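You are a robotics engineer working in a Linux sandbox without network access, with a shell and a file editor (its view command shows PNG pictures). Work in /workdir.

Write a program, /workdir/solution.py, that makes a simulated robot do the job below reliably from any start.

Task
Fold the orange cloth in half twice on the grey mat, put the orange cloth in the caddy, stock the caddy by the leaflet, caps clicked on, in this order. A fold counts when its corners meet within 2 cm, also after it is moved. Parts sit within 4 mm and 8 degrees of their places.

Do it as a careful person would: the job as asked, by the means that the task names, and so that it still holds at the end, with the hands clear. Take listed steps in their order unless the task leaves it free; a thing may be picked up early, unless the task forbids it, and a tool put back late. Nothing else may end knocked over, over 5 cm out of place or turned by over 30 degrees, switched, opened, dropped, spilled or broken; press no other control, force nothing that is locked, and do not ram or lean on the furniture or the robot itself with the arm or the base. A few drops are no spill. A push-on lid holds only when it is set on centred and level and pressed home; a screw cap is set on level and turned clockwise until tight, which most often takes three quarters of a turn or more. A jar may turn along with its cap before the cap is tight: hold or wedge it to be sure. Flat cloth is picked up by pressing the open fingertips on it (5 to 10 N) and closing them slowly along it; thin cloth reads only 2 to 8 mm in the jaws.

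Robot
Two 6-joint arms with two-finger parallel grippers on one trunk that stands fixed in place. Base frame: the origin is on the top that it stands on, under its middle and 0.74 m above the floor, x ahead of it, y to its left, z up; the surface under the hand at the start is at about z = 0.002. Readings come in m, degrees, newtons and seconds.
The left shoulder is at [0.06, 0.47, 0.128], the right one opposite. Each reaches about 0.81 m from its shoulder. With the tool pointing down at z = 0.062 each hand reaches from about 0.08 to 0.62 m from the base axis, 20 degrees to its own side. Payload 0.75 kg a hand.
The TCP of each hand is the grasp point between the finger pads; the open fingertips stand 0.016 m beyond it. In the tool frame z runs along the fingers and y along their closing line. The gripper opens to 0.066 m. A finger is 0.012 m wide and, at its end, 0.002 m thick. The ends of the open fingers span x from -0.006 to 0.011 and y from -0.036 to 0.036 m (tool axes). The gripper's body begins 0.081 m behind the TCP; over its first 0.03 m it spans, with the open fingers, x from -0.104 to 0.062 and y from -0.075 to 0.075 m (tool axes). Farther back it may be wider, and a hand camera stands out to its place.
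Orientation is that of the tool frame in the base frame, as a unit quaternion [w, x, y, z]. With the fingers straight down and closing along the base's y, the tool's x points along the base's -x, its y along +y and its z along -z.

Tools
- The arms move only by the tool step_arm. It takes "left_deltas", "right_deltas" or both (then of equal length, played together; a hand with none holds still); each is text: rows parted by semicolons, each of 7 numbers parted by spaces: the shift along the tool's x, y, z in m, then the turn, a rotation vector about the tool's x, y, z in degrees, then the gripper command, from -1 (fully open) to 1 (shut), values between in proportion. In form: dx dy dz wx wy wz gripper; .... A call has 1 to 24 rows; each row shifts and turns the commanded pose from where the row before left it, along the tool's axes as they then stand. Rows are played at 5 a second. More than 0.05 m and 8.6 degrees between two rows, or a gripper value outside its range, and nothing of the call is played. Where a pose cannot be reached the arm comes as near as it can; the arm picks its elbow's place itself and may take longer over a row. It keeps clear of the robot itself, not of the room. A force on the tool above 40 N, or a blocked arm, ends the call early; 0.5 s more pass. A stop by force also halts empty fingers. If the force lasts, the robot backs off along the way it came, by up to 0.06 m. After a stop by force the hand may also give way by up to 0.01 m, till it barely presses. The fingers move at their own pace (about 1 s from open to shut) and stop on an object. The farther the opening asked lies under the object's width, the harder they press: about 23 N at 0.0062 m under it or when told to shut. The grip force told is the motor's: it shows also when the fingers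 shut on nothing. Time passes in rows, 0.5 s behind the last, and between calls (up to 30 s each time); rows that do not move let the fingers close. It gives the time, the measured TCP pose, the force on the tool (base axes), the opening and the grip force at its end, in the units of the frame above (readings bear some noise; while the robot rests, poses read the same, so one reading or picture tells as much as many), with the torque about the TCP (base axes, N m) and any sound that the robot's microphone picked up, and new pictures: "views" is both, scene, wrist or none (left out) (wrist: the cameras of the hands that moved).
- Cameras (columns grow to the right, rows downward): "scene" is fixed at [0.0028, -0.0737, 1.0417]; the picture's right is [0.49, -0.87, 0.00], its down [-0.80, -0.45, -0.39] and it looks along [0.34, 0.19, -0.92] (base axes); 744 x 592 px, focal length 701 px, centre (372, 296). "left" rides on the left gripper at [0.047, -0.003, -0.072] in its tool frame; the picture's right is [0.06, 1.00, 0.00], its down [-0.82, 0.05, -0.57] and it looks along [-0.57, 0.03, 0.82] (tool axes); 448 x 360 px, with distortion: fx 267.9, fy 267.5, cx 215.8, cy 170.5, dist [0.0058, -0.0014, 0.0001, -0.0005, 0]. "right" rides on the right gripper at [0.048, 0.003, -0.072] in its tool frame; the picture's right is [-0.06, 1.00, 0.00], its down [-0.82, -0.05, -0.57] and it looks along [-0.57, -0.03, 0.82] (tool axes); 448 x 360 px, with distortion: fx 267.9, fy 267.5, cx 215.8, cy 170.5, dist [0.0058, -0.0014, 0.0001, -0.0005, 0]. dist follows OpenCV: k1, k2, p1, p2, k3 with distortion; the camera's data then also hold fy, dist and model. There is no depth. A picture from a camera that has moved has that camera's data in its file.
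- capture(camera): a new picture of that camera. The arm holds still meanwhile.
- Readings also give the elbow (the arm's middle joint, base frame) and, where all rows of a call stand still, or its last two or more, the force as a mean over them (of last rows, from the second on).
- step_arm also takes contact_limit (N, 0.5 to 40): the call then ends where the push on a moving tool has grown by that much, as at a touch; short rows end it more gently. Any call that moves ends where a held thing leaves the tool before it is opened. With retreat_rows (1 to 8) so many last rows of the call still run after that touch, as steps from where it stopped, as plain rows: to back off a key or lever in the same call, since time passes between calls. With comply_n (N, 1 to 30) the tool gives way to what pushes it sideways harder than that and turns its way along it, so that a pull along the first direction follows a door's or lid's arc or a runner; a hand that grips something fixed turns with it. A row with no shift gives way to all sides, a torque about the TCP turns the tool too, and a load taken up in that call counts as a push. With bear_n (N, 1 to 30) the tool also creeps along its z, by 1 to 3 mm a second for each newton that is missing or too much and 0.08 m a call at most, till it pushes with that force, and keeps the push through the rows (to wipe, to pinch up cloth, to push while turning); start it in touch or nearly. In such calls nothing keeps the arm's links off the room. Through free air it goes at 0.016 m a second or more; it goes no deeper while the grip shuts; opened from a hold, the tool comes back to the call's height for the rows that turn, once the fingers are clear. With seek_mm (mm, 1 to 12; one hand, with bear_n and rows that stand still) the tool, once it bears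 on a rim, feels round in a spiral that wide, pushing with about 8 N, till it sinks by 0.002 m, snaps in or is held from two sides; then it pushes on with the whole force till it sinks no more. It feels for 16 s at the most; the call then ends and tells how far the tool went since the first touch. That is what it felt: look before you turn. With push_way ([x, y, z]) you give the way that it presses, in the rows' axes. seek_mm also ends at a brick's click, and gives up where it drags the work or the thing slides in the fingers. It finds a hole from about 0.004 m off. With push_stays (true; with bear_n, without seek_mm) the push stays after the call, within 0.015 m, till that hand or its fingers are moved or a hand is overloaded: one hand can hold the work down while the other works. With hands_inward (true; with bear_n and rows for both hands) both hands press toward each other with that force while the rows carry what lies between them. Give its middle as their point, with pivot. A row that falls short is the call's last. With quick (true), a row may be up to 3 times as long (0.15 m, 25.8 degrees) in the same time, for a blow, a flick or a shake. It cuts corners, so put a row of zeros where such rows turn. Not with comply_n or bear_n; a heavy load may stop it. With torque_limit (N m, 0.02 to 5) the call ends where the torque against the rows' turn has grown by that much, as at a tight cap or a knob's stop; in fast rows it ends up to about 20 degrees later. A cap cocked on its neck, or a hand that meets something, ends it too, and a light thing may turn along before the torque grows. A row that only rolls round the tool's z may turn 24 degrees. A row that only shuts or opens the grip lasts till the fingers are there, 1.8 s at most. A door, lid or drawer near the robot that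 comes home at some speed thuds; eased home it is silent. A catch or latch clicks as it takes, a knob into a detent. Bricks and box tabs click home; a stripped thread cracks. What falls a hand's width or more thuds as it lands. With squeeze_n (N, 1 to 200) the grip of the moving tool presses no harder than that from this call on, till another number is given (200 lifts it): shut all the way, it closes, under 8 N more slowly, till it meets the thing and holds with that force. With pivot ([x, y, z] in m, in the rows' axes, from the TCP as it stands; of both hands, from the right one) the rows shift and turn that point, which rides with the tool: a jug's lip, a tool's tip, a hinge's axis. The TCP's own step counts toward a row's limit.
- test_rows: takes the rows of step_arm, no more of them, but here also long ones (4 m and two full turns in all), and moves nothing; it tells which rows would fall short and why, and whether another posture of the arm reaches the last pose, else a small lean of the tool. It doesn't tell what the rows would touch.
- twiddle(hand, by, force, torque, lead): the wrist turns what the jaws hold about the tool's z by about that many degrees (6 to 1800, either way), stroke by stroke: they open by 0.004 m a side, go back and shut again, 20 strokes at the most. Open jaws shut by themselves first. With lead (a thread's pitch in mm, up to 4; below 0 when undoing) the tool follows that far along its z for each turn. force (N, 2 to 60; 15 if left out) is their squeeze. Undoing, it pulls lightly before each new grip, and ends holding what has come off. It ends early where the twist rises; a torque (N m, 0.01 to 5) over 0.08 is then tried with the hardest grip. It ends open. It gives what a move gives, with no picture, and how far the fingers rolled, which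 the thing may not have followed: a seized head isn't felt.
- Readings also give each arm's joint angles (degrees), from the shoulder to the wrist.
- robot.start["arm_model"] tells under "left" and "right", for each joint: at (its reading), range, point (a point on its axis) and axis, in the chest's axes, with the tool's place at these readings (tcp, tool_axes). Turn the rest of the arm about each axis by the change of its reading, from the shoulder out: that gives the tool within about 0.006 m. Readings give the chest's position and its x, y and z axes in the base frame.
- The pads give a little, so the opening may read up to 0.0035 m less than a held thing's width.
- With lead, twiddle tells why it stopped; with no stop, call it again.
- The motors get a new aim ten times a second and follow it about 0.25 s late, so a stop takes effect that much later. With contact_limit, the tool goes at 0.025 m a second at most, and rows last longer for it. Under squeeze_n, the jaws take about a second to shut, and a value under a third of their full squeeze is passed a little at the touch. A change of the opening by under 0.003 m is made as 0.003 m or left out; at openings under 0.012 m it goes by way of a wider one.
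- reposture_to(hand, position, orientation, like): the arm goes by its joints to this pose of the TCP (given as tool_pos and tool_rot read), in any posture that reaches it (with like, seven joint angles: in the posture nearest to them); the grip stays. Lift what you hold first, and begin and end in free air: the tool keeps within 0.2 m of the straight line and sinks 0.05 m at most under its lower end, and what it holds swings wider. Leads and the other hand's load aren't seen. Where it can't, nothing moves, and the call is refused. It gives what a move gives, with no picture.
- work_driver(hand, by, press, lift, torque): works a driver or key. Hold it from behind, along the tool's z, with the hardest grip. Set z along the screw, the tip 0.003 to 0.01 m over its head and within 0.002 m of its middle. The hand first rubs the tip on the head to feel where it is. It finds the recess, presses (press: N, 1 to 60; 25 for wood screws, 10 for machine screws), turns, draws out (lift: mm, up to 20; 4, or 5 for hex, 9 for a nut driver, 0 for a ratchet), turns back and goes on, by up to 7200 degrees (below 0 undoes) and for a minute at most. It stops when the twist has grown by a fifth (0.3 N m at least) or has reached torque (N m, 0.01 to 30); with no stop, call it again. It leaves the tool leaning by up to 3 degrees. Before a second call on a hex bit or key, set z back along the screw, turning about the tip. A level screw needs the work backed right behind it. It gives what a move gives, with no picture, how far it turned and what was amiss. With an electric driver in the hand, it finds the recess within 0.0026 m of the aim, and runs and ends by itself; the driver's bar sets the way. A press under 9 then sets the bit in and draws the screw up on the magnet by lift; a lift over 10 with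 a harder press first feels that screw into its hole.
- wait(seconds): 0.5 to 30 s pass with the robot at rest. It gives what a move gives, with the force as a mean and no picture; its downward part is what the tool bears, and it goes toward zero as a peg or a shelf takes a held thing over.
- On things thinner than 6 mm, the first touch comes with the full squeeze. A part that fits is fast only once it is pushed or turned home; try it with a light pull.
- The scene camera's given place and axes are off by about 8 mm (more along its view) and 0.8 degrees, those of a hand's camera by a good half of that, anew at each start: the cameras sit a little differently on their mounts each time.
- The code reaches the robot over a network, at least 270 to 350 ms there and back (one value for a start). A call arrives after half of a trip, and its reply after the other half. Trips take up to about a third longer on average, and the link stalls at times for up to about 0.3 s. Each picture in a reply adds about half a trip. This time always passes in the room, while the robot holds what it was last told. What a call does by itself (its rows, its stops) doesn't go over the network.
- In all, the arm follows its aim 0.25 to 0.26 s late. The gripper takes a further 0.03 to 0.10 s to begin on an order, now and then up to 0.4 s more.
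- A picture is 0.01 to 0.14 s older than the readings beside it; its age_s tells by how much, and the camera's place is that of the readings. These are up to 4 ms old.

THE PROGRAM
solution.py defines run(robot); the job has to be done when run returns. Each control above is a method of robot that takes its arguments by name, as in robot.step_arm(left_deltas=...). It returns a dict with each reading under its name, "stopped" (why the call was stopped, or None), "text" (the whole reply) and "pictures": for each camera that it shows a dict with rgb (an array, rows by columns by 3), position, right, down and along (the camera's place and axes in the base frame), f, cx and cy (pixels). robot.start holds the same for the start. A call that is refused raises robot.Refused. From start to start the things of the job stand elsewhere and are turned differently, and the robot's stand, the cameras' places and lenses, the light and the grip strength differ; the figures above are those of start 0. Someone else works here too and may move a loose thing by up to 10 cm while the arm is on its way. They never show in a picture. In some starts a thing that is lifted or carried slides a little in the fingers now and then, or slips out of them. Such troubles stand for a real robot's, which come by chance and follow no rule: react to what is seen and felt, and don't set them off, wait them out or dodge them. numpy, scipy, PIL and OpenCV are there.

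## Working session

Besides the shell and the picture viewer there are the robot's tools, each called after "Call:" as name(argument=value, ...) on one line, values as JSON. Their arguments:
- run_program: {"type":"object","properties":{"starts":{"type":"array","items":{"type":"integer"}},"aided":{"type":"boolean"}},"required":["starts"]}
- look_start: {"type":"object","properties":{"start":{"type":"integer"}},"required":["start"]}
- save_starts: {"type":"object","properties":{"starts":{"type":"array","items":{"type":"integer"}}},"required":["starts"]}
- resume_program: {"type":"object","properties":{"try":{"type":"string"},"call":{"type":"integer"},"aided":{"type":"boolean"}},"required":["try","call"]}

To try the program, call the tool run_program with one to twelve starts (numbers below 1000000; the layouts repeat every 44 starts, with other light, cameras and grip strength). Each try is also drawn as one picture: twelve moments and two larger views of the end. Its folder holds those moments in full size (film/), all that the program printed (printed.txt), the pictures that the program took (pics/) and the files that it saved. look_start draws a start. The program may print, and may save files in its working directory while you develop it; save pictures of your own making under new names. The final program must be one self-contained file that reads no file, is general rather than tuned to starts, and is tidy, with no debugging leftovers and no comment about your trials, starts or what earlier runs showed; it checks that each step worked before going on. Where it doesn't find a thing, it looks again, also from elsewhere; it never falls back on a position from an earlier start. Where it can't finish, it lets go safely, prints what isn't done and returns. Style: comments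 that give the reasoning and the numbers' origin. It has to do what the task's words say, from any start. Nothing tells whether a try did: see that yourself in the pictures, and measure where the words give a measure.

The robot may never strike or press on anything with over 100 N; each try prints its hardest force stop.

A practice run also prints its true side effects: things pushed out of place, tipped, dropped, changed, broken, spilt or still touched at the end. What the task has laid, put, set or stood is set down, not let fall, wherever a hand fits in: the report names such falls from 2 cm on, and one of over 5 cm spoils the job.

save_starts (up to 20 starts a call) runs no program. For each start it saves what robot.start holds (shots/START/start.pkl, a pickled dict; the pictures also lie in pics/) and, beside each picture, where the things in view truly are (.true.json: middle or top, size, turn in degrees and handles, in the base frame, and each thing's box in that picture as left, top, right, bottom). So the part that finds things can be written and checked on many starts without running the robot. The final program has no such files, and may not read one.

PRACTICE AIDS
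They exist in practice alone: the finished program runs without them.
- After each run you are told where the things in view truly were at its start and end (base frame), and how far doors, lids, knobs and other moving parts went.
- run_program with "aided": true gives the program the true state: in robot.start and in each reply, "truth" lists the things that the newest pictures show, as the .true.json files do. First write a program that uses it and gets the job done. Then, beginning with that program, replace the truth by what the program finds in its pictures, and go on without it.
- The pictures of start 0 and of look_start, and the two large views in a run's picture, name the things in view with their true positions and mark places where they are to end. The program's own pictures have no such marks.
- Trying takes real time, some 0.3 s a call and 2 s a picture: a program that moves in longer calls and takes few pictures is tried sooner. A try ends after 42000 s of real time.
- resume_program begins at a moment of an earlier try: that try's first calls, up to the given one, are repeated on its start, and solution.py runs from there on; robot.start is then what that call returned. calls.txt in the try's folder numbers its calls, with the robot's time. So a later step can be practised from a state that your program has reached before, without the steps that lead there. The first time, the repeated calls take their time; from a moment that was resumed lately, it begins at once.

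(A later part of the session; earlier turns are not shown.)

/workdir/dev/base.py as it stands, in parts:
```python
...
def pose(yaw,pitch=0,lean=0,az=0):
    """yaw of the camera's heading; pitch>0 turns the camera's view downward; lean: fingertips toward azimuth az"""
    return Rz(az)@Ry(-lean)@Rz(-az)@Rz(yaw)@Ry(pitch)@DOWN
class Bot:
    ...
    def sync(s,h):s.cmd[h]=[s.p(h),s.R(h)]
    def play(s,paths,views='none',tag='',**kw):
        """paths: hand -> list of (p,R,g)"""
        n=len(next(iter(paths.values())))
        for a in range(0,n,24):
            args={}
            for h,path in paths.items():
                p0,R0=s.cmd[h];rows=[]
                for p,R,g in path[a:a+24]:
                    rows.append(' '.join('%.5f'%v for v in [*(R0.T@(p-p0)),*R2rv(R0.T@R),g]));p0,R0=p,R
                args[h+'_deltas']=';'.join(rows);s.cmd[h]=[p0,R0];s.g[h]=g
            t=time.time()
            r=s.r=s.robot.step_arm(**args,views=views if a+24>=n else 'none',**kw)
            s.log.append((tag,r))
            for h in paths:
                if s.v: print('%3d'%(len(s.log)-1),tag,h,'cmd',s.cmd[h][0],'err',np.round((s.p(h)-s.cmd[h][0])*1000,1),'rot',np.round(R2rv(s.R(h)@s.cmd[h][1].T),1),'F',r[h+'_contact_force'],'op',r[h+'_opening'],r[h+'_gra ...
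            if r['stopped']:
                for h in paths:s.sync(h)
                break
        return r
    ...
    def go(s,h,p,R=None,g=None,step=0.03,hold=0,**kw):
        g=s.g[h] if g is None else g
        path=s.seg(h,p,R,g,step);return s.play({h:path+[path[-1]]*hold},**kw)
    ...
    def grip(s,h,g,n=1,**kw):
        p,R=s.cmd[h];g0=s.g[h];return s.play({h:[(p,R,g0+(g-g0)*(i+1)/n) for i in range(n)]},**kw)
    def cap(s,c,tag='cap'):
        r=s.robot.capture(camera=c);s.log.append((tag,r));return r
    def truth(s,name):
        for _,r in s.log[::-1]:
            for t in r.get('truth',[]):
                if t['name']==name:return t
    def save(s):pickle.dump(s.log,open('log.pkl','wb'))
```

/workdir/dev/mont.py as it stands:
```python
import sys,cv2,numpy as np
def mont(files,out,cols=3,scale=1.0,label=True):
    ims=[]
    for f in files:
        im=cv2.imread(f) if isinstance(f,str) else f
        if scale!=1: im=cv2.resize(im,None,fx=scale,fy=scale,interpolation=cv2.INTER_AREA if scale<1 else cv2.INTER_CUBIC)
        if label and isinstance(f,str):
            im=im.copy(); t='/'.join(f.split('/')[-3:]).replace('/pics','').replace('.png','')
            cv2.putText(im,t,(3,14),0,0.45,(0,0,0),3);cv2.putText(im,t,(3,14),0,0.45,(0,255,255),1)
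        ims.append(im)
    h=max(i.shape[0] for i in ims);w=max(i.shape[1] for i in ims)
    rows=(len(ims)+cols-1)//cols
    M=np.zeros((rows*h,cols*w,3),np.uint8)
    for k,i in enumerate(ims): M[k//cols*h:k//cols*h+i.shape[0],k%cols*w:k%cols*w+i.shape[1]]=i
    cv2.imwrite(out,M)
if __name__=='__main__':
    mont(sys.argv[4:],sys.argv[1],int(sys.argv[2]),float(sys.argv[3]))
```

Call:
run_program(starts=[0,2,3,5], aided=true)

```text
start 0: the program ran to its end; ended at 143 s after 54 calls; force stops 0; side effects: none; picture: runs/003_start0/film.png
truly, at the start (base frame, m): orange cloth middle [0.381, -0.173, 0.019], its own corners [[0.276, -0.209, 0.003], [0.348, -0.218, 0.003], [0.462, -0.253, 0.005], [0.412, -0.032, 0.004]], 42% lying open; grey mat top [0.375, -0.195, 0.002], turned -90.0 degrees; caddy top [0.446, 0.15, 0.004], turned -90.0 degrees; white spray bottle middle [0.246, 0.084, 0.048], turned -31.0 degrees; red air blower middle [0.496, 0.309, 0.059], turned -15.0 degrees; yellow swab tube middle [0.184, 0.092, 0.039], turned -4.0 degrees; green putty pot middle [0.306, 0.296, 0.022], turned 154.0 degrees; blue bottle cap middle [0.372, 0.416, 0.015], turned -125.0 degrees; black tube cap middle [0.277, 0.429, 0.009], turned 158.0 degrees; green pot lid middle [0.203, 0.375, 0.008], turned 68.0 degrees; teal cleaning caddy middle [0.415, 0.15, 0.017], turned -90.0 degrees; leaflet middle [0.644, 0.235, 0.133], turned -90.0 degrees
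truly, at the end (base frame, m): orange cloth middle [0.381, -0.173, 0.019], its own corners [[0.276, -0.209, 0.003], [0.348, -0.218, 0.003], [0.462, -0.253, 0.005], [0.412, -0.032, 0.004]], 42% lying open; grey mat top [0.375, -0.195, 0.002], turned -90.0 degrees; caddy top [0.446, 0.15, 0.004], turned -90.0 degrees; white spray bottle middle [0.246, 0.084, 0.048], turned -31.0 degrees; red air blower middle [0.496, 0.309, 0.059], turned -15.0 degrees; yellow swab tube middle [0.184, 0.092, 0.039], turned -4.0 degrees; green putty pot middle [0.306, 0.296, 0.022], turned 154.0 degrees; black tube cap middle [0.277, 0.429, 0.009], turned 158.0 degrees; green pot lid middle [0.203, 0.375, 0.008], turned 68.0 degrees; yellow data lead middle [0.33, -0.503, 0.002]; red data lead middle [0.233, -0.503, 0.002]; teal cleaning caddy middle [0.415, 0.15, 0.017], turned -90.0 degrees; blue data lead middle [0.427, -0.503, 0.002]; yellow data plug middle [0.306, -0.595, 0.004], turned 90.0 degrees; red data plug middle [0.257, -0.595, 0.004], turned 90.0 degrees; yellow data plug middle [0.354, -0.595, 0.004], turned 90.0 degrees
.207  0.1934 0.2083] err [ 1.  -1.1 -2.2] rot [ 0.5 -0.1  0.6] F [2.3, -5.1, 1.7] op 0.066 0.1 t 92.3  real 1.8 
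 37 cal left cmd [0.2854 0.2594 0.2077] err [-3.1  1.4 -1.1] rot [0.  0.1 0.1] F [-4.0, 2.8, -2.8] op 0.066 0.0 t 94.5  real 1.7 
 38 cal left cmd [0.3006 0.1259 0.2005] err [-0.9  2.8 -1.7] rot [-0.   0.1  0.1] F [-1.7, 4.3, -0.6] op 0.066 0.1 t 97.8  real 2.4 
 39 cal left cmd [0.23   0.1379 0.2244] err [ 0.4  2.1 -1. ] rot [0.2 0.1 0.1] F [-2.5, 4.9, -3.3] op 0.066 0.0 t 99.3  real 1.5 
 40 cal left cmd [0.2683 0.0709 0.2306] err [ 0.8  2.4 -1.5] rot [ 0.1 -0.3  0.3] F [-3.5, 5.9, -3.6] op 0.066 0.0 t 100.9  real 1.5 
 41 cal left cmd [0.3455 0.1598 0.2211] err [ 1.1 -2.5 -6.3] rot [0.6 0.8 0.4] F [5.0, -4.9, 1.5] op 0.066 0.0 t 103.4  real 2.0 
 42 cal left cmd [0.2708 0.129  0.2307] err [ 2.7 -0.8 -5.8] rot [ 0.8  0.4 -0. ] F [5.2, -5.7, 2.9] op 0.066 0.0 t 105.8  real 2.2 
 43 cal left cmd [0.4287 0.1834 0.1888] err [-3.   0.2 -0.7] rot [0.1 0.4 0.3] F [-5.4, 4.0, -2.3] op 0.066 0.0 t 110.7  real 3.8 
 44 cal left cmd [0.2582 0.3059 0.2661] err [ 1.6 -1.  -1.2] rot [-0.3 -0.1  0.2] F [3.0, -3.2, 2.0] op 0.066 0.1 t 113.7  real 2.4 
 45 cal left cmd [0.3651 0.2504 0.1685] err [-3.2  0.3 -0.9] rot [-0.1  0.6 -0.1] F [-3.7, 3.9, -2.3] op 0.066 0.1 t 115.6  real 1.6 
 46 cal left cmd [0.2662 0.1207 0.193 ] err [-0.   0.5 -4.5] rot [ 0.7  0.4 -0.1] F [0.7, -1.6, 0.5] op 0.066 0.0 t 119.0  real 2.5 
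 47 cal left cmd [0.3133 0.2508 0.2209] err [ 0.7 -1.1 -2.1] rot [-0.   0.4  0.3] F [4.0, -3.2, 1.2] op 0.066 0.0 t 123.2  real 3.4 
 48 cal left cmd [ 0.2058 -0.023   0.2199] err [ 0.2  0.8 -0.2] rot [ 0.3 -0.3 -0. ] F [-2.9, 9.7, -5.3] op 0.066 0.0 t 126.2  real 2.2 
 49 cal left cmd [0.4192 0.1239 0.1874] err [ 0.   0.6 -4.3] rot [0.6 0.6 0.3] F [2.8, -2.7, 1.1] op 0.066 0.0 t 129.7  real 2.6 
 50 cal left cmd [0.3959 0.4029 0.2527] err [ 0.8  1.  -3.8] rot [-0.2  0.4  0. ] F [5.3, 0.0, 2.2] op 0.066 0.0 t 132.4  real 2.0 
 51 cal left cmd [0.2175 0.1937 0.1982] err [-2.6  4.3 -2.2] rot [0.2 0.1 0.2] F [-2.3, 4.2, -1.9] op 0.066 0.1 t 135.2  real 2.2 
 52 cal left cmd [0.2113 0.1031 0.2045] err [-0.4  3.1 -2.3] rot [ 0.1 -0.2  0.3] F [-1.0, 4.4, -2.2] op 0.066 0.0 t 136.9  real 1.7 
 53 cal left cmd [0.3393 0.48   0.2704] err [-4.3  0.1 -4.1] rot [-0.7  0.3  0.4] F [-3.1, -2.4, -3.1] op 0.066 0.0 t 140.3  real 2.5 
 54 cal left cmd [0.2524 0.2018 0.2444] err [-2.6  3.  -3.2] rot [-0.1 -0.1 -0.1] F [-2.3, 3.9, -3.1] op 0.066 0.1 t 143.0  real 2.1

start 2: the program ran to its end; ended at 152 s after 54 calls; force stops 0; side effects: none; picture: runs/003_start2/film.png
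truly, at the start (base frame, m): orange cloth middle [0.379, -0.15, 0.021], its own corners [[0.29, -0.101, 0.022], [0.33, -0.17, 0.003], [0.401, -0.257, 0.003], [0.48, -0.06, 0.021]], 28% lying open; grey mat top [0.375, -0.145, 0.002], turned -90.0 degrees; caddy top [0.424, 0.152, 0.005], turned -180.0 degrees; white spray bottle middle [0.282, 0.415, 0.048], turned -4.0 degrees; red air blower middle [0.268, 0.318, 0.059], turned -8.0 degrees; yellow swab tube middle [0.219, 0.145, 0.039], turned -26.0 degrees; green putty pot middle [0.115, 0.179, 0.022], turned -58.0 degrees; blue bottle cap middle [0.449, 0.357, 0.015], turned -175.0 degrees; black tube cap middle [0.487, 0.46, 0.009], turned 41.0 degrees; green pot lid middle [0.197, 0.28, 0.008], turned 8.0 degrees; teal cleaning caddy middle [0.424, 0.183, 0.018], turned -180.0 degrees; leaflet middle [0.643, 0.285, 0.133], turned -90.0 degrees
truly, at the end (base frame, m): orange cloth middle [0.379, -0.15, 0.021], its own corners [[0.29, -0.101, 0.022], [0.33, -0.17, 0.003], [0.401, -0.257, 0.003], [0.48, -0.06, 0.021]], 28% lying open; grey mat top [0.375, -0.145, 0.002], turned -90.0 degrees; caddy top [0.424, 0.152, 0.005], turned -180.0 degrees; white spray bottle middle [0.282, 0.415, 0.048], turned -4.0 degrees; red air blower middle [0.268, 0.318, 0.059], turned -8.0 degrees; yellow swab tube middle [0.219, 0.145, 0.039], turned -26.0 degrees; green putty pot middle [0.115, 0.179, 0.022], turned -58.0 degrees; blue bottle cap middle [0.449, 0.357, 0.015], turned -175.0 degrees; black tube cap middle [0.487, 0.46, 0.009], turned 41.0 degrees; green pot lid middle [0.197, 0.28, 0.008], turned 8.0 degrees; yellow data lead middle [0.33, -0.453, 0.002]; red data lead middle [0.233, -0.453, 0.002];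 yellow data plug middle [0.306, -0.545, 0.004], turned 90.0 degrees; red data plug middle [0.257, -0.545, 0.004], turned 90.0 degrees; yellow data plug middle [0.354, -0.545, 0.004], turned 90.0 degrees; blue data lead middle [0.427, -0.453, 0.002]
 0.2168 0.2089] err [ 3.4  0.7 -0.8] rot [ 0.6 -0.3  0.5] F [2.6, -4.4, 1.4] op 0.066 0.1 t 99.2  real 1.7 
 37 cal left cmd [0.288  0.2862 0.2087] err [-1.5  1.8  0.5] rot [ 0.  -0.3  0.1] F [-2.4, 1.9, -2.1] op 0.066 0.0 t 101.4  real 2.0 
 38 cal left cmd [0.3171 0.1525 0.2007] err [-1.7  3.5 -0.6] rot [ 0.5 -0.1  0.4] F [-1.9, 3.9, -1.6] op 0.066 0.1 t 104.9  real 2.5 
 39 cal left cmd [0.2443 0.1628 0.2254] err [0.5 1.9 0.4] rot [ 0.2 -0.7 -0.1] F [-2.9, 4.3, -3.4] op 0.066 0.1 t 106.5  real 1.6 
 40 cal left cmd [0.2821 0.0964 0.2315] err [-0.1  1.6  0.7] rot [ 0.3 -0.7  0.5] F [-4.7, 6.3, -3.3] op 0.066 0.0 t 108.1  real 1.4 
 41 cal left cmd [0.351  0.184  0.2221] err [ 0.6 -2.1 -3.8] rot [0.7 0.6 0.3] F [6.2, -6.4, 2.6] op 0.066 0.1 t 110.7  real 2.2 
 42 cal left cmd [0.2835 0.1541 0.2315] err [ 3.5  0.5 -3.6] rot [ 1. -0. -0.] F [5.2, -5.2, 2.1] op 0.066 0.1 t 113.2  real 2.2 
 43 cal left cmd [0.4315 0.2215 0.1898] err [-2.2  1.9  1.3] rot [0.1 0.1 0.5] F [-5.0, 2.7, -1.1] op 0.066 0.1 t 118.2  real 3.5 
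 44 cal left cmd [0.2545 0.3335 0.2673] err [ 0.2 -0.9 -0.7] rot [-0.3 -0.6 -0.3] F [2.2, -2.7, 1.8] op 0.066 0.1 t 121.2  real 2.3 
 45 cal left cmd [0.3687 0.2787 0.1695] err [-3.4  0.4  1.6] rot [ 0.   0.  -0.3] F [-3.2, 3.6, -1.0] op 0.066 0.1 t 123.4  real 1.7 
 46 cal left cmd [0.2846 0.1479 0.1931] err [ 0.8  0.5 -3.8] rot [ 1.   0.2 -0.2] F [2.2, -3.9, -0.3] op 0.066 0.1 t 126.9  real 2.5 
 47 cal left cmd [0.2994 0.2977 0.2209] err [ 0.9 -0.1  0.9] rot [-0.  -0.4  0.3] F [3.3, -2.9, 0.3] op 0.066 0.1 t 131.3  real 3.4 
 48 cal left cmd [0.2034 0.0208 0.2199] err [-0.   2.6 -0.8] rot [ 0.7 -0.8 -0. ] F [-2.2, 8.2, -4.0] op 0.066 0.0 t 134.3  real 2.2 
 49 cal left cmd [0.412  0.1751 0.1874] err [ 0.2  2.6 -2.8] rot [0.7 0.2 0.3] F [1.6, -0.4, 0.5] op 0.066 0.0 t 137.9  real 2.7 
 50 cal left cmd [0.374  0.4514 0.2527] err [ 0.4  1.3 -1.2] rot [-0.3  0.2  0.2] F [3.4, 0.2, -0.9] op 0.066 0.0 t 140.8  real 2.1 
 51 cal left cmd [0.2062 0.2372 0.1982] err [-0.3  5.3 -1.8] rot [ 0.3 -0.3 -0.2] F [-2.0, 2.2, -0.7] op 0.066 0.1 t 143.4  real 2.0 
 52 cal left cmd [0.2034 0.1482 0.2045] err [-0.9  3.3 -1.1] rot [ 0.2 -0.5  0.2] F [-0.8, 4.2, -1.9] op 0.066 0.2 t 145.2  real 1.7 
 53 cal left cmd [0.3179 0.5306 0.2704] err [-2.4  0.8 -2.4] rot [-0.8 -0.1  0.1] F [-2.4, -3.4, -3.6] op 0.066 0.0 t 148.7  real 2.5 
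 54 cal left cmd [0.2399 0.2459 0.2444] err [-2.3  3.7 -2.4] rot [ 0.5 -0.1 -0. ] F [-1.4, 2.4, -2.2] op 0.066 0.1 t 151.5  real 2.1

start 3: the program ran to its end; ended at 148 s after 54 calls; force stops 0; side effects: none; picture: runs/003_start3/film.png
truly, at the start (base frame, m): orange cloth middle [0.403, -0.126, 0.019], its own corners [[0.294, -0.099, 0.003], [0.356, -0.157, 0.003], [0.468, -0.224, 0.005], [0.468, -0.012, 0.004]], 37% lying open; grey mat top [0.375, -0.145, 0.002], turned -90.0 degrees; caddy top [0.446, 0.2, 0.004], turned -90.0 degrees; white spray bottle middle [0.4, 0.433, 0.048], turned 146.0 degrees; red air blower middle [0.142, 0.165, 0.059], turned -32.0 degrees; yellow swab tube middle [0.227, 0.153, 0.039], turned -153.0 degrees; green putty pot middle [0.025, 0.302, 0.022], turned -145.0 degrees; blue bottle cap middle [0.314, 0.337, 0.015], turned 52.0 degrees; black tube cap middle [0.206, 0.402, 0.009], turned -45.0 degrees; green pot lid middle [0.246, 0.295, 0.008], turned -62.0 degrees; teal cleaning caddy middle [0.415, 0.2, 0.017], turned -90.0 degrees; leaflet middle [0.644, 0.285, 0.133], turned -90.0 degrees
truly, at the end (base frame, m): orange cloth middle [0.403, -0.126, 0.019], its own corners [[0.294, -0.099, 0.003], [0.356, -0.157, 0.003], [0.468, -0.224, 0.005], [0.468, -0.012, 0.004]], 37% lying open; grey mat top [0.375, -0.145, 0.002], turned -90.0 degrees; caddy top [0.446, 0.2, 0.004], turned -90.0 degrees; white spray bottle middle [0.4, 0.433, 0.048], turned 146.0 degrees; red air blower middle [0.142, 0.165, 0.059], turned -32.0 degrees; yellow swab tube middle [0.227, 0.153, 0.039], turned -153.0 degrees; green putty pot middle [0.025, 0.302, 0.022], turned -145.0 degrees; blue bottle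 cap middle [0.314, 0.337, 0.015], turned 52.0 degrees; black tube cap middle [0.206, 0.402, 0.009], turned -45.0 degrees; green pot lid middle [0.246, 0.295, 0.008], turned -62.0 degrees; teal cleaning caddy middle [0.415, 0.2, 0.017], turned -90.0 degrees; yellow data lead middle [0.33, -0.453, 0.002]; red data lead middle [0.233, -0.453, 0.002]; yellow data plug middle [0.306, -0.545, 0.004], turned 90.0 degrees; red data plug middle [0.257, -0.545, 0.004], turned 90.0 degrees; yellow data plug middle [0.354, -0.545, 0.004], turned 90.0 degrees
7 -1.7 -1.3] rot [-0.3  0.2  0. ] F [4.9, -1.8, 1.7] op 0.0661 0.2 t 97.3  real 3.5 
 37 cal left cmd [0.279  0.2076 0.1669] err [-0.4  2.4 -0.8] rot [ 0.3 -0.2 -0.2] F [-2.1, 3.2, -1.4] op 0.0661 0.1 t 100.9  real 2.7 
 38 cal left cmd [0.2076 0.2313 0.2077] err [ 1.9 -1.3 -1.5] rot [ 0.2 -0.1  0.4] F [2.4, -3.6, 1.4] op 0.0661 0.1 t 102.8  real 1.8 
 39 cal left cmd [0.2773 0.3015 0.2077] err [-3.7  0.5 -1. ] rot [-0.3 -0.   0.1] F [-3.3, 2.4, -3.0] op 0.0661 0.1 t 104.9  real 1.9 
 40 cal left cmd [0.3101 0.1679 0.1994] err [-1.3  2.8 -2.2] rot [0.3 0.2 0.1] F [-3.4, 3.7, -2.7] op 0.0661 0.0 t 108.3  real 2.7 
 41 cal left cmd [0.2368 0.1777 0.2244] err [-0.6  2.3 -2.8] rot [ 0.4 -0.2 -0. ] F [-1.6, 3.3, -2.2] op 0.0661 0.1 t 109.8  real 1.5 
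 42 cal left cmd [0.2744 0.1115 0.2304] err [-2.5  2.  -1.6] rot [ 0.5 -0.3  0.1] F [-3.9, 5.1, -3.7] op 0.0661 0.0 t 111.3  real 1.6 
 43 cal left cmd [0.3412 0.1986 0.2211] err [ 0.6 -1.9 -4.5] rot [ 0.6  0.6 -0.1] F [4.6, -5.9, 1.1] op 0.0661 0.0 t 113.9  real 2.2 
 44 cal left cmd [0.4393 0.1694 0.1783] err [-2.3 -0.2  1.1] rot [0.2 0.2 0.2] F [-8.1, 8.3, -3.7] op 0.0661 0.0 t 117.8  real 3.0 
 45 cal left cmd [0.3806 0.1924 0.1675] err [ 0.7 -1.6 -6.7] rot [ 0.6  0.7 -0.5] F [6.9, -5.7, 1.7] op 0.0661 0.0 t 123.1  real 3.9 
 46 cal left cmd [0.441  0.3349 0.1708] err [-0.3 -0.7 -6. ] rot [0.  0.9 0.5] F [3.4, -1.2, -0.6] op 0.0661 0.0 t 127.5  real 3.2 
 47 cal left cmd [0.3025 0.1138 0.1876] err [-4.7  5.9 -2.1] rot [ 0.4  0.2 -0.2] F [-2.7, 5.3, -1.5] op 0.0661 0.1 t 130.0  real 2.1 
 48 cal left cmd [0.3554 0.2465 0.2094] err [-0.2  0.4 -2.8] rot [ 0.2 -0.   0.4] F [5.8, -3.7, 0.6] op 0.0661 0.0 t 131.9  real 1.7 
 49 cal left cmd [0.2232 0.0495 0.1646] err [-0.4  3.3 -0.9] rot [ 0.3 -0.4  0.1] F [-2.0, 6.8, -1.8] op 0.0661 0.1 t 134.6  real 2.2 
 50 cal left cmd [0.4102 0.1743 0.1892] err [-1.   2.5 -8.2] rot [1.  1.  0.2] F [-1.2, 0.6, -1.7] op 0.0661 0.0 t 137.6  real 2.5 
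 51 cal left cmd [0.3504 0.1371 0.1648] err [ 1.8  0.2 -8.3] rot [ 0.5  0.6 -0.1] F [4.9, -4.5, 0.3] op 0.0661 0.1 t 139.1  real 1.5 
 52 cal left cmd [ 0.2462 -0.0197  0.1825] err [ 0.   2.7 -2.2] rot [ 0.4 -0.2  0. ] F [-3.1, 7.9, -2.9] op 0.0661 0.0 t 142.8  real 3.0 
 53 cal left cmd [0.1626 0.2951 0.2063] err [-0.2 -0.9  2.5] rot [-0.2 -0.6 -0.1] F [1.4, -3.6, 1.6] op 0.0661 0.1 t 145.8  real 2.5 
 54 cal left cmd [0.3332 0.2727 0.2236] err [-4.2  1.1 -2.7] rot [-0.   0.1  0.1] F [-3.0, 2.3, -1.7] op 0.0661 0.1 t 147.9  real 2.0

start 5: the program ran to its end; ended at 143 s after 54 calls; force stops 0; side effects: none; picture: runs/003_start5/film.png
truly, at the start (base frame, m): orange cloth middle [0.409, -0.186, 0.019], its own corners [[0.304, -0.223, 0.003], [0.385, -0.245, 0.003], [0.477, -0.261, 0.003], [0.405, -0.045, 0.004]], 36% lying open; grey mat top [0.375, -0.195, 0.002], turned -90.0 degrees; caddy top [0.446, 0.15, 0.004], turned -90.0 degrees; white spray bottle middle [0.244, 0.242, 0.048], turned 36.0 degrees; red air blower middle [0.126, 0.255, 0.059], turned 9.0 degrees; yellow swab tube middle [0.368, 0.372, 0.039], turned 106.0 degrees; green putty pot middle [0.124, -0.021, 0.022], turned -134.0 degrees; blue bottle cap middle [0.388, 0.309, 0.015], turned 91.0 degrees; black tube cap middle [0.239, 0.339, 0.009], turned 135.0 degrees; green pot lid middle [0.335, 0.313, 0.008], turned 176.0 degrees; teal cleaning caddy middle [0.415, 0.15, 0.017], turned -90.0 degrees; leaflet middle [0.644, 0.235, 0.133], turned -90.0 degrees
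truly, at the end (base frame, m): orange cloth middle [0.409, -0.186, 0.019], its own corners [[0.304, -0.223, 0.003], [0.385, -0.245, 0.003], [0.477, -0.261, 0.003], [0.405, -0.045, 0.004]], 36% lying open; grey mat top [0.375, -0.195, 0.002], turned -90.0 degrees; caddy top [0.446, 0.15, 0.004], turned -90.0 degrees; white spray bottle middle [0.244, 0.242, 0.048], turned 36.0 degrees; red air blower middle [0.126, 0.255, 0.059], turned 9.0 degrees; yellow swab tube middle [0.368, 0.372, 0.039], turned 106.0 degrees; green putty pot middle [0.124, -0.021, 0.022], turned -134.0 degrees; blue bottle cap middle [0.388, 0.309, 0.015], turned 91.0 degrees; black tube cap middle [0.239, 0.339, 0.009], turned 135.0 degrees; green pot lid middle [0.335, 0.313, 0.008], turned 176.0 degrees; yellow data lead middle [0.33, -0.503, 0.002]; red data lead middle [0.233, -0.503, 0.002]; blue data lead middle [0.427, -0.503, 0.002]; yellow data plug middle [0.306, -0.595, 0.004], turned 90.0 degrees; teal cleaning caddy middle [0.415, 0.15, 0.017], turned -90.0 degrees; red data plug middle [0.257, -0.595, 0.004], turned 90.0 degrees
2083] err [ 2.   0.6 -2.7] rot [0.6 0.1 0.2] F [2.1, -4.4, 2.0] op 0.0661 0.0 t 92.2  real 1.8 
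 37 cal left cmd [0.2854 0.2594 0.2077] err [-3.6 -1.9 -3. ] rot [0.  0.1 0.1] F [-3.2, 2.2, -2.5] op 0.0661 0.1 t 94.3  real 1.8 
 38 cal left cmd [0.3006 0.1259 0.2005] err [-0.5  3.  -1.7] rot [0.4 0.1 0.1] F [-1.8, 3.5, -0.4] op 0.0661 0.1 t 97.6  real 2.7 
 39 cal left cmd [0.23   0.1379 0.2244] err [-1.6  1.9 -0.4] rot [ 0.2 -0.4  0.1] F [-2.6, 4.3, -1.5] op 0.0661 0.0 t 99.2  real 1.6 
 40 cal left cmd [0.2683 0.0709 0.2306] err [-1.4  2.3 -1.7] rot [ 0.4 -0.3  0.3] F [-3.4, 4.2, -3.0] op 0.0661 0.0 t 100.9  real 1.4 
 41 cal left cmd [0.3455 0.1598 0.2211] err [ 2.3 -3.3 -9.1] rot [0.7 0.8 0.3] F [4.2, -6.0, 3.0] op 0.0661 0.1 t 103.5  real 2.1 
 42 cal left cmd [0.2708 0.129  0.2307] err [ 4.2 -0.7 -4.5] rot [0.9 0.1 0.1] F [2.5, -3.8, 0.9] op 0.0661 0.2 t 105.8  real 2.1 
 43 cal left cmd [0.4287 0.1834 0.1888] err [-1.1  1.2  1.4] rot [0.3 0.1 0.6] F [-4.5, 4.0, -0.8] op 0.0661 0.1 t 110.8  real 3.6 
 44 cal left cmd [0.2582 0.3059 0.2661] err [ 2.4 -1.   1. ] rot [-0.1 -0.3  0.2] F [2.6, -2.5, 1.4] op 0.0661 0.0 t 113.7  real 2.6 
 45 cal left cmd [0.3651 0.2504 0.1685] err [-5.4  0.   1.9] rot [ 0.4  0.2 -0.2] F [-4.0, 2.0, -0.6] op 0.0661 0.0 t 115.6  real 1.7 
 46 cal left cmd [0.2662 0.1207 0.193 ] err [-0.8  2.3 -4.6] rot [1.1 0.2 0.4] F [-0.8, 0.9, -0.8] op 0.0661 0.0 t 119.0  real 2.5 
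 47 cal left cmd [0.3133 0.2508 0.2209] err [ 1.  -1.8 -2.1] rot [-0.   0.2  0.2] F [3.5, -2.8, 2.0] op 0.0661 0.0 t 123.1  real 3.2 
 48 cal left cmd [ 0.2058 -0.023   0.2199] err [ 1.7 -1.6 -0.2] rot [ 0.4 -0.3  0.1] F [-3.4, 8.9, -3.9] op 0.0661 0.1 t 126.0  real 2.3 
 49 cal left cmd [0.4192 0.1239 0.1874] err [ 2.  -0.4 -6.7] rot [0.9 0.3 0.2] F [4.2, -4.7, 1.4] op 0.0661 0.1 t 129.6  real 2.7 
 50 cal left cmd [0.3959 0.4029 0.2527] err [-0.1  0.3 -4.6] rot [-0.2  0.6  0.2] F [4.3, -0.6, 0.5] op 0.0661 0.0 t 132.3  real 2.3 
 51 cal left cmd [0.2175 0.1937 0.1982] err [ 0.4  3.5 -4.2] rot [ 0.3 -0.2  0.1] F [-1.8, 3.1, -0.8] op 0.0661 0.1 t 135.1  real 2.1 
 52 cal left cmd [0.2113 0.1031 0.2045] err [ 1.5  1.7 -2.9] rot [ 0.  -0.6 -0.1] F [-2.3, 4.3, -2.2] op 0.0661 0.0 t 136.8  real 1.8 
 53 cal left cmd [0.3393 0.48   0.2704] err [-3.3 -2.1 -2.4] rot [-0.4  0.1  0.4] F [-2.3, -1.6, -2.1] op 0.0661 0.2 t 140.2  real 2.5 
 54 cal left cmd [0.2524 0.2018 0.2444] err [-1.7  6.6 -1.8] rot [ 0.2  0.  -0.2] F [-1.6, 2.6, -3.3] op 0.0661 0.1 t 142.9  real 2.2
```

```bash
cd /workdir; cat > dev/logv.py <<'E'
import sys,pickle,cv2,numpy as np,glob
sys.path.insert(0,'/workdir/dev')
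from mont import mont
def pics(run,sel=None,cam=None,tag=None):
    log=pickle.load(open(glob.glob(f'/workdir/runs/{run}*/log.pkl')[0],'rb'));out=[]
    for i,(t,r) in enumerate(log):
        if sel and i not in sel:continue
        if tag and not t.startswith(tag):continue
        for c,P in r.get('pictures',{}).items():
            if cam and c not in cam:continue
            im=np.ascontiguousarray(P['rgb'][...,::-1])
            if c=='scene' and cam!=['scene']:im=cv2.resize(im,(452,360),interpolation=cv2.INTER_AREA)[:,:448].copy()
            s=f'{i} {t} {c[0]}';cv2.putText(im,s,(3,14),0,0.45,(0,0,0),3);cv2.putText(im,s,(3,14),0,0.45,(0,255,255),1);out.append(im)
    return out
if __name__=='__main__':
    a=sys.argv;lo,hi=map(int,a[2].split('-'))
    ims=pics(a[1],range(lo,hi+1),a[5].split(',') if len(a)>5 else None)
    mont(ims,'/workdir/dev/v/a.png',int(a[3]),float(a[4]));print(len(ims))
E
python3 dev/logv.py 003_start0 0-48 7 0.62 left,right; head -1 runs/003_start0/printed.txt
```

```text
52
dict_keys(['stopped', 'text', 'taken', 'truth', 'pictures'])
```

View /workdir/dev/v/a.png

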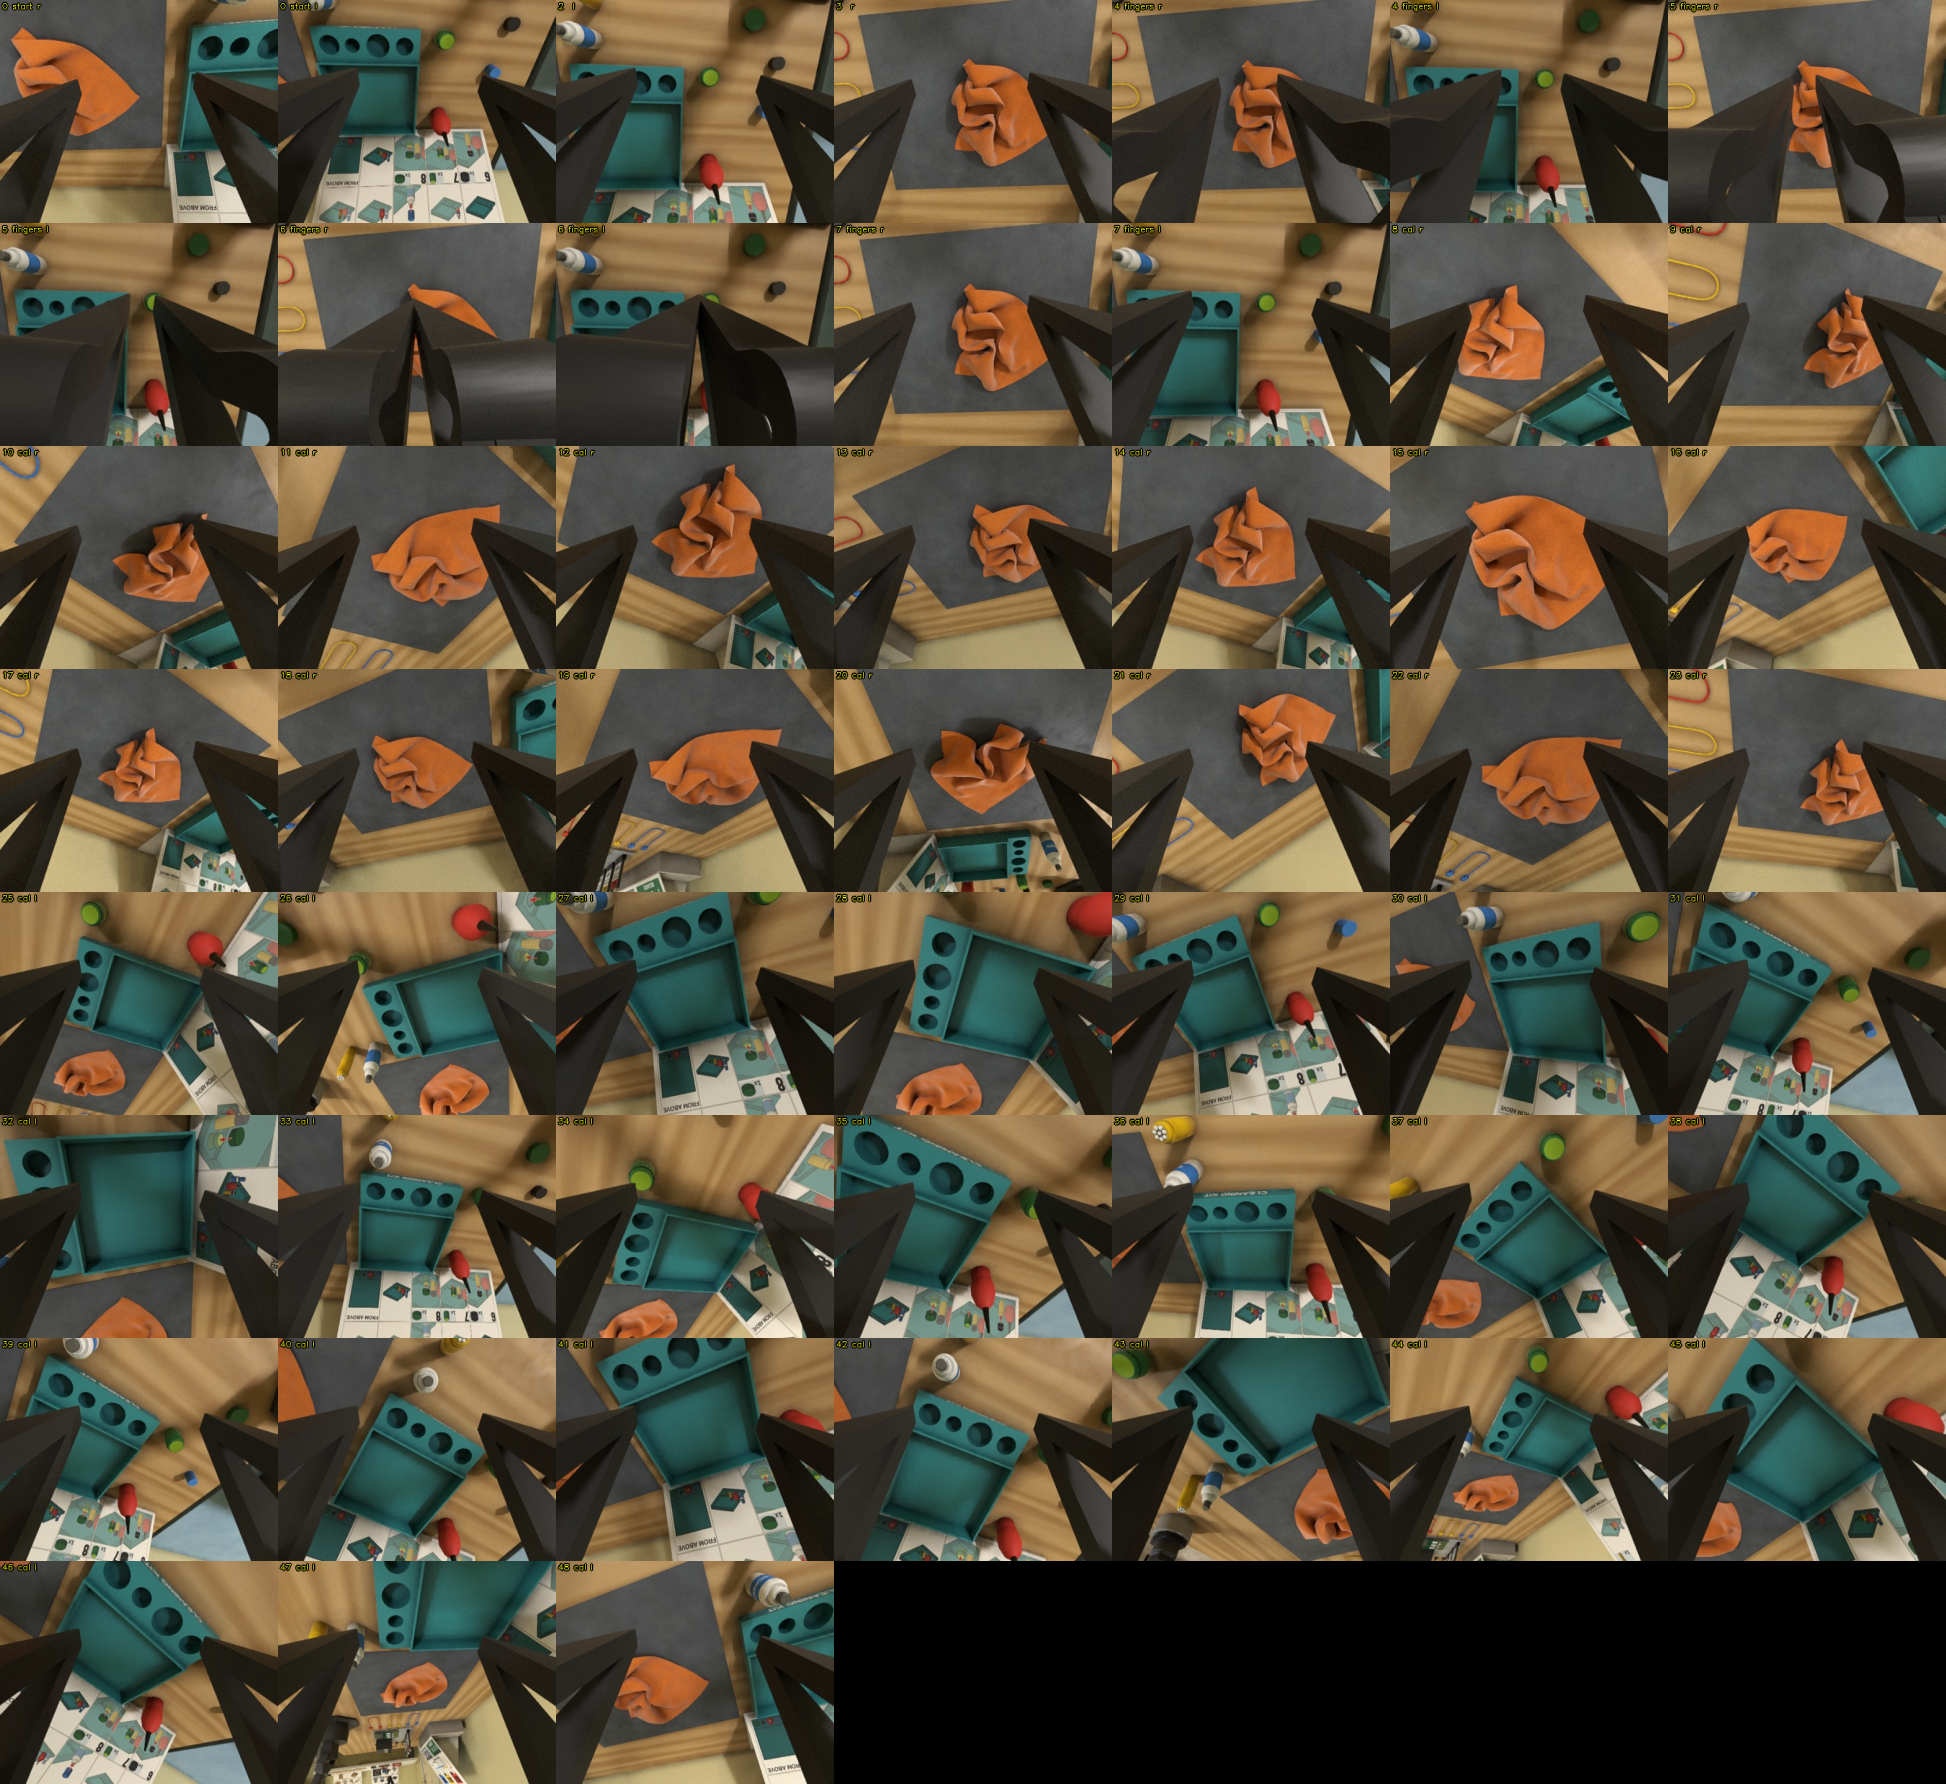

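```bash
cd /workdir; sed -i "s/if s.v: print(/if s.v: dprint(/" dev/base.py; cat >> dev/base.py <<'E'
def dprint(*a,**k):
    with open('dbg.txt','a') as f: print(*a,file=f)
def lookat(h,cam,t,yaw=None):
    """tool pose that puts the camera at cam looking at t, fingers below the view"""
    d=np.array(t,float)-cam;d/=np.linalg.norm(d)
    yaw=np.degrees(np.arctan2(d[1],d[0]));dep=np.degrees(np.arcsin(-d[2]))
    R=pose(yaw,dep-55);return np.array(cam)-R@[.047,0,-.072],R
E
cat > solution.py <<'E'
import sys;sys.path.insert(0,'/workdir/dev')
from base import *
def cl(b,t=''):
    c=b.truth('orange cloth');dprint('    CLOTH',t,c['own_corners'],c['top_z'],c['lies_open'])
    return np.array(c['own_corners'])
def run(robot):
    b=Bot(robot);h='right'
    c=cl(b);mid=np.array(b.truth('orange cloth')['centre'])
    b.go('left',*lookat('left',np.array([0.27,0.2,0.2]),[0.4,-0.15,0.2]),views='wrist')
    k=3;d=mid-c[k];d[2]=0;d/=np.linalg.norm(d);t=c[k]+d*0.025
    yaw=np.degrees(np.arctan2(-d[1],-d[0]))
    R=pose(yaw,0,8,50)
    b.go(h,[t[0],t[1],0.1],R,views='wrist')
    b.go(h,[t[0],t[1],0.035],R,g=0,views='wrist')
    b.go(h,[t[0],t[1],0.0],R,step=0.004,contact_limit=5,views='wrist',tag='touch')
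    b.grip(h,0,tag='zero')
    b.grip(h,1,n=8,bear_n=7,views='wrist',tag='pinch');b.sync(h)
    b.go(h,[t[0],t[1],0.06],R,views='both');b.cap('left');cl(b)
    M=np.array(b.truth('grey mat')['top'])
    b.go(h,[M[0],M[1],0.2],pose(yaw,0,20,50),views='both');b.cap('left');cl(b)
    b.go(h,[M[0],M[1],0.42],pose(yaw,0,50,50),views='both',hold=5);b.cap('left');cl(b)
    e=np.array([0.6,0.8,0])
    b.go(h,M+e*0.1+[0,0,0.36],pose(yaw,0,50,50),views='both');b.cap('left');cl(b)
    b.go(h,M-e*0.03+[0,0,0.16],pose(yaw,0,20,50),views='both');b.cap('left');cl(b)
    b.go(h,M-e*0.17+[0,0,0.025],pose(yaw,0,0,50),views='both');b.cap('left');cl(b)
    b.grip(h,-1)
    b.go(h,M+[-0.08,0,0.28],pose(0,20),views='both');b.cap('left');cl(b)
    b.save()
E
```

```text
(no output)
```

Call:
run_program(starts=[0,3], aided=true)

```text
start 0: the program ran to its end; ended at 37 s after 21 calls; force stops 0; side effects: none; picture: runs/004_start0/film.png
truly, at the start (base frame, m): orange cloth middle [0.381, -0.173, 0.019], its own corners [[0.276, -0.209, 0.003], [0.348, -0.218, 0.003], [0.462, -0.253, 0.005], [0.412, -0.032, 0.004]], 42% lying open; grey mat top [0.375, -0.195, 0.002], turned -90.0 degrees; caddy top [0.446, 0.15, 0.004], turned -90.0 degrees; white spray bottle middle [0.246, 0.084, 0.048], turned -31.0 degrees; red air blower middle [0.496, 0.309, 0.059], turned -15.0 degrees; yellow swab tube middle [0.184, 0.092, 0.039], turned -4.0 degrees; green putty pot middle [0.306, 0.296, 0.022], turned 154.0 degrees; blue bottle cap middle [0.372, 0.416, 0.015], turned -125.0 degrees; black tube cap middle [0.277, 0.429, 0.009], turned 158.0 degrees; green pot lid middle [0.203, 0.375, 0.008], turned 68.0 degrees; teal cleaning caddy middle [0.415, 0.15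, 0.017], turned -90.0 degrees; leaflet middle [0.644, 0.235, 0.133], turned -90.0 degrees
truly, at the end (base frame, m): orange cloth middle [0.383, -0.172, 0.019], its own corners [[0.276, -0.209, 0.003], [0.348, -0.218, 0.003], [0.462, -0.253, 0.005], [0.425, -0.028, 0.006]], 43% lying open; grey mat top [0.375, -0.195, 0.002], turned -90.0 degrees; caddy top [0.446, 0.15, 0.004], turned -90.0 degrees; white spray bottle middle [0.246, 0.084, 0.048], turned -31.0 degrees; red air blower middle [0.496, 0.309, 0.059], turned -15.0 degrees; yellow swab tube middle [0.184, 0.092, 0.039], turned -4.0 degrees; green putty pot middle [0.306, 0.296, 0.022], turned 154.0 degrees; black tube cap middle [0.277, 0.429, 0.009], turned 158.0 degrees; green pot lid middle [0.203, 0.375, 0.008], turned 68.0 degrees; teal cleaning caddy middle [0.415, 0.15, 0.017], turned -90.0 degrees; leaflet middle [0.644, 0.235, 0.133], turned -90.0 degrees; yellow data lead middle [0.33, -0.503, 0.002]; red data lead middle [0.233, -0.503, 0.002]; blue data lead middle [0.427, -0.503, 0.002]

start 3: the program ran to its end; ended at 37 s after 21 calls; force stops 0; side effects: none; picture: runs/004_start3/film.png
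truly, at the start (base frame, m): orange cloth middle [0.403, -0.126, 0.019], its own corners [[0.294, -0.099, 0.003], [0.356, -0.157, 0.003], [0.468, -0.224, 0.005], [0.468, -0.012, 0.004]], 37% lying open; grey mat top [0.375, -0.145, 0.002], turned -90.0 degrees; caddy top [0.446, 0.2, 0.004], turned -90.0 degrees; white spray bottle middle [0.4, 0.433, 0.048], turned 146.0 degrees; red air blower middle [0.142, 0.165, 0.059], turned -32.0 degrees; yellow swab tube middle [0.227, 0.153, 0.039], turned -153.0 degrees; green putty pot middle [0.025, 0.302, 0.022], turned -145.0 degrees; blue bottle cap middle [0.314, 0.337, 0.015], turned 52.0 degrees; black tube cap middle [0.206, 0.402, 0.009], turned -45.0 degrees; green pot lid middle [0.246, 0.295, 0.008], turned -62.0 degrees; teal cleaning caddy middle [0.415, 0.2, 0.017], turned -90.0 degrees; leaflet middle [0.644, 0.285, 0.133], turned -90.0 degrees
truly, at the end (base frame, m): orange cloth middle [0.403, -0.126, 0.019], its own corners [[0.294, -0.099, 0.003], [0.356, -0.157, 0.003], [0.468, -0.224, 0.005], [0.466, -0.001, 0.004]], 38% lying open; grey mat top [0.375, -0.145, 0.002], turned -90.0 degrees; caddy top [0.446, 0.2, 0.004], turned -90.0 degrees; white spray bottle middle [0.4, 0.433, 0.048], turned 146.0 degrees; red air blower middle [0.142, 0.165, 0.059], turned -32.0 degrees; yellow swab tube middle [0.227, 0.153, 0.039], turned -153.0 degrees; green putty pot middle [0.025, 0.302, 0.022], turned -145.0 degrees; blue bottle cap middle [0.314, 0.337, 0.015], turned 52.0 degrees; black tube cap middle [0.206, 0.402, 0.009], turned -45.0 degrees; green pot lid middle [0.246, 0.295, 0.008], turned -62.0 degrees; teal cleaning caddy middle [0.415, 0.2, 0.017], turned -90.0 degrees; leaflet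 middle [0.644, 0.285, 0.133], turned -90.0 degrees; yellow data lead middle [0.33, -0.453, 0.002]; red data lead middle [0.233, -0.453, 0.002]; blue data lead middle [0.427, -0.453, 0.002]
```

```bash
cd /workdir; cat runs/004_start0/dbg.txt; python3 dev/logv.py 004_start0 1-48 6 0.72
```

```text
    CLOTH  [[0.276, -0.209, 0.003], [0.348, -0.218, 0.003], [0.462, -0.253, 0.005], [0.412, -0.032, 0.004]] 0.055 0.42
  1  left cmd [0.2999 0.1194 0.1972] err [-1.   0.4  4.3] rot [ 0.1 -0.7 -0.4] F [-0.2, 0.0, 2.5] op 0.066 0.0 t 2.9  real 2.2 
  2  right cmd [ 0.4066 -0.0564  0.1   ] err [0.2 0.9 6.4] rot [ 0.6 -0.1  0. ] F [0.6, 0.6, 1.6] op 0.066 0.1 t 5.8  real 1.9 
  3  right cmd [ 0.4066 -0.0564  0.035 ] err [0.4 1.5 6.7] rot [ 0.9 -0.3  0. ] F [1.0, -0.4, 2.3] op 0.033 0.1 t 7.4  real 1.3 
  4 touch right cmd [ 0.4066 -0.0564  0.    ] err [ 1.5  3.1 23. ] rot [ 1.1 -0.7  0.4] F [-0.2, -1.5, 4.2] op 0.0333 0.2 t 9.8 stopped in row 8 (right hand): the force on the tool changed by as much as was asked; the commanded pose now lies on the row's line, as far along as the tool got real 4.5 {'stopped in row 8 (right hand)': "the force on the tool changed by as much as was asked; the commanded pose now lies on the row's line, as far along as the tool got"}
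  5 zero right cmd [ 0.4081 -0.0533  0.023 ] err [0.  0.1 0.2] rot [0. 0. 0.] F [-0.6, 0.2, 2.4] op 0.033 0.1 t 11.0  real 4.7 
  6 pinch right cmd [ 0.4081 -0.0533  0.023 ] err [-1.3  6.7 -1.3] rot [ 0.8 -0.4  0. ] F [-3.9, -3.6, 7.7] op 0.0 18.0 t 13.8  real 10.0 
  7  right cmd [ 0.4066 -0.0564  0.06  ] err [ -0.3  -6.  -25. ] rot [-1.7  1.5 -0.3] F [0.6, 0.0, -3.4] op 0.0 17.7 t 15.2  real 4.2 
    CLOTH  [[0.276, -0.209, 0.003], [0.348, -0.218, 0.003], [0.462, -0.253, 0.005], [0.425, -0.028, 0.006]] 0.055 0.43
  9  right cmd [ 0.375 -0.195  0.2  ] err [  5.1  -1.2 -11.2] rot [-0.6  0.6 -0.3] F [4.4, 4.7, 0.3] op 0.0 18.3 t 18.1  real 1.9 
    CLOTH  [[0.276, -0.209, 0.003], [0.348, -0.218, 0.003], [0.462, -0.253, 0.005], [0.425, -0.028, 0.006]] 0.055 0.43
 11  right cmd [ 0.375 -0.195  0.42 ] err [  5.9  -0.6 -16.9] rot [-1.3  1.3 -0.2] F [-0.1, 1.7, -1.6] op 0.0 18.2 t 22.2  real 2.7 
    CLOTH  [[0.276, -0.209, 0.003], [0.348, -0.218, 0.003], [0.462, -0.253, 0.005], [0.425, -0.028, 0.006]] 0.055 0.43
 13  right cmd [ 0.435 -0.115  0.362] err [  1.8  -4.9 -11.3] rot [-0.9  0.9 -0.2] F [-4.0, -3.5, -3.0] op 0.0 18.2 t 24.6  real 1.4 
    CLOTH  [[0.276, -0.209, 0.003], [0.348, -0.218, 0.003], [0.462, -0.253, 0.005], [0.425, -0.028, 0.006]] 0.055 0.43
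 15  right cmd [ 0.357 -0.219  0.162] err [ 3.4 -1.2 -7.5] rot [-0.4  0.8 -0.2] F [2.1, 2.6, 0.6] op 0.0 18.2 t 27.7  real 2.2 
    CLOTH  [[0.276, -0.209, 0.003], [0.348, -0.218, 0.003], [0.462, -0.253, 0.005], [0.425, -0.028, 0.006]] 0.055 0.43
 17  right cmd [ 0.273 -0.331  0.027] err [ 2.4 -0.2 -1.9] rot [ 0.3 -0.2 -0.3] F [-0.2, -0.1, 2.6] op 0.0 17.6 t 30.6  real 1.9 
    CLOTH  [[0.276, -0.209, 0.003], [0.348, -0.218, 0.003], [0.462, -0.253, 0.005], [0.425, -0.028, 0.006]] 0.055 0.43
 19  right cmd [ 0.273 -0.331  0.027] err [ 1.5 -1.9 -4.1] rot [ 0.3  0.1 -0.3] F [-0.7, 0.5, 2.9] op 0.066 0.0 t 33.2  real 1.1 
 20  right cmd [ 0.295 -0.195  0.282] err [ 3.9 -4.  -8.2] rot [-0.4  0.  -0.2] F [-3.4, -3.7, -3.7] op 0.066 0.1 t 36.0  real 2.0 
    CLOTH  [[0.276, -0.209, 0.003], [0.348, -0.218, 0.003], [0.462, -0.253, 0.005], [0.425, -0.028, 0.006]] 0.055 0.43
26
```

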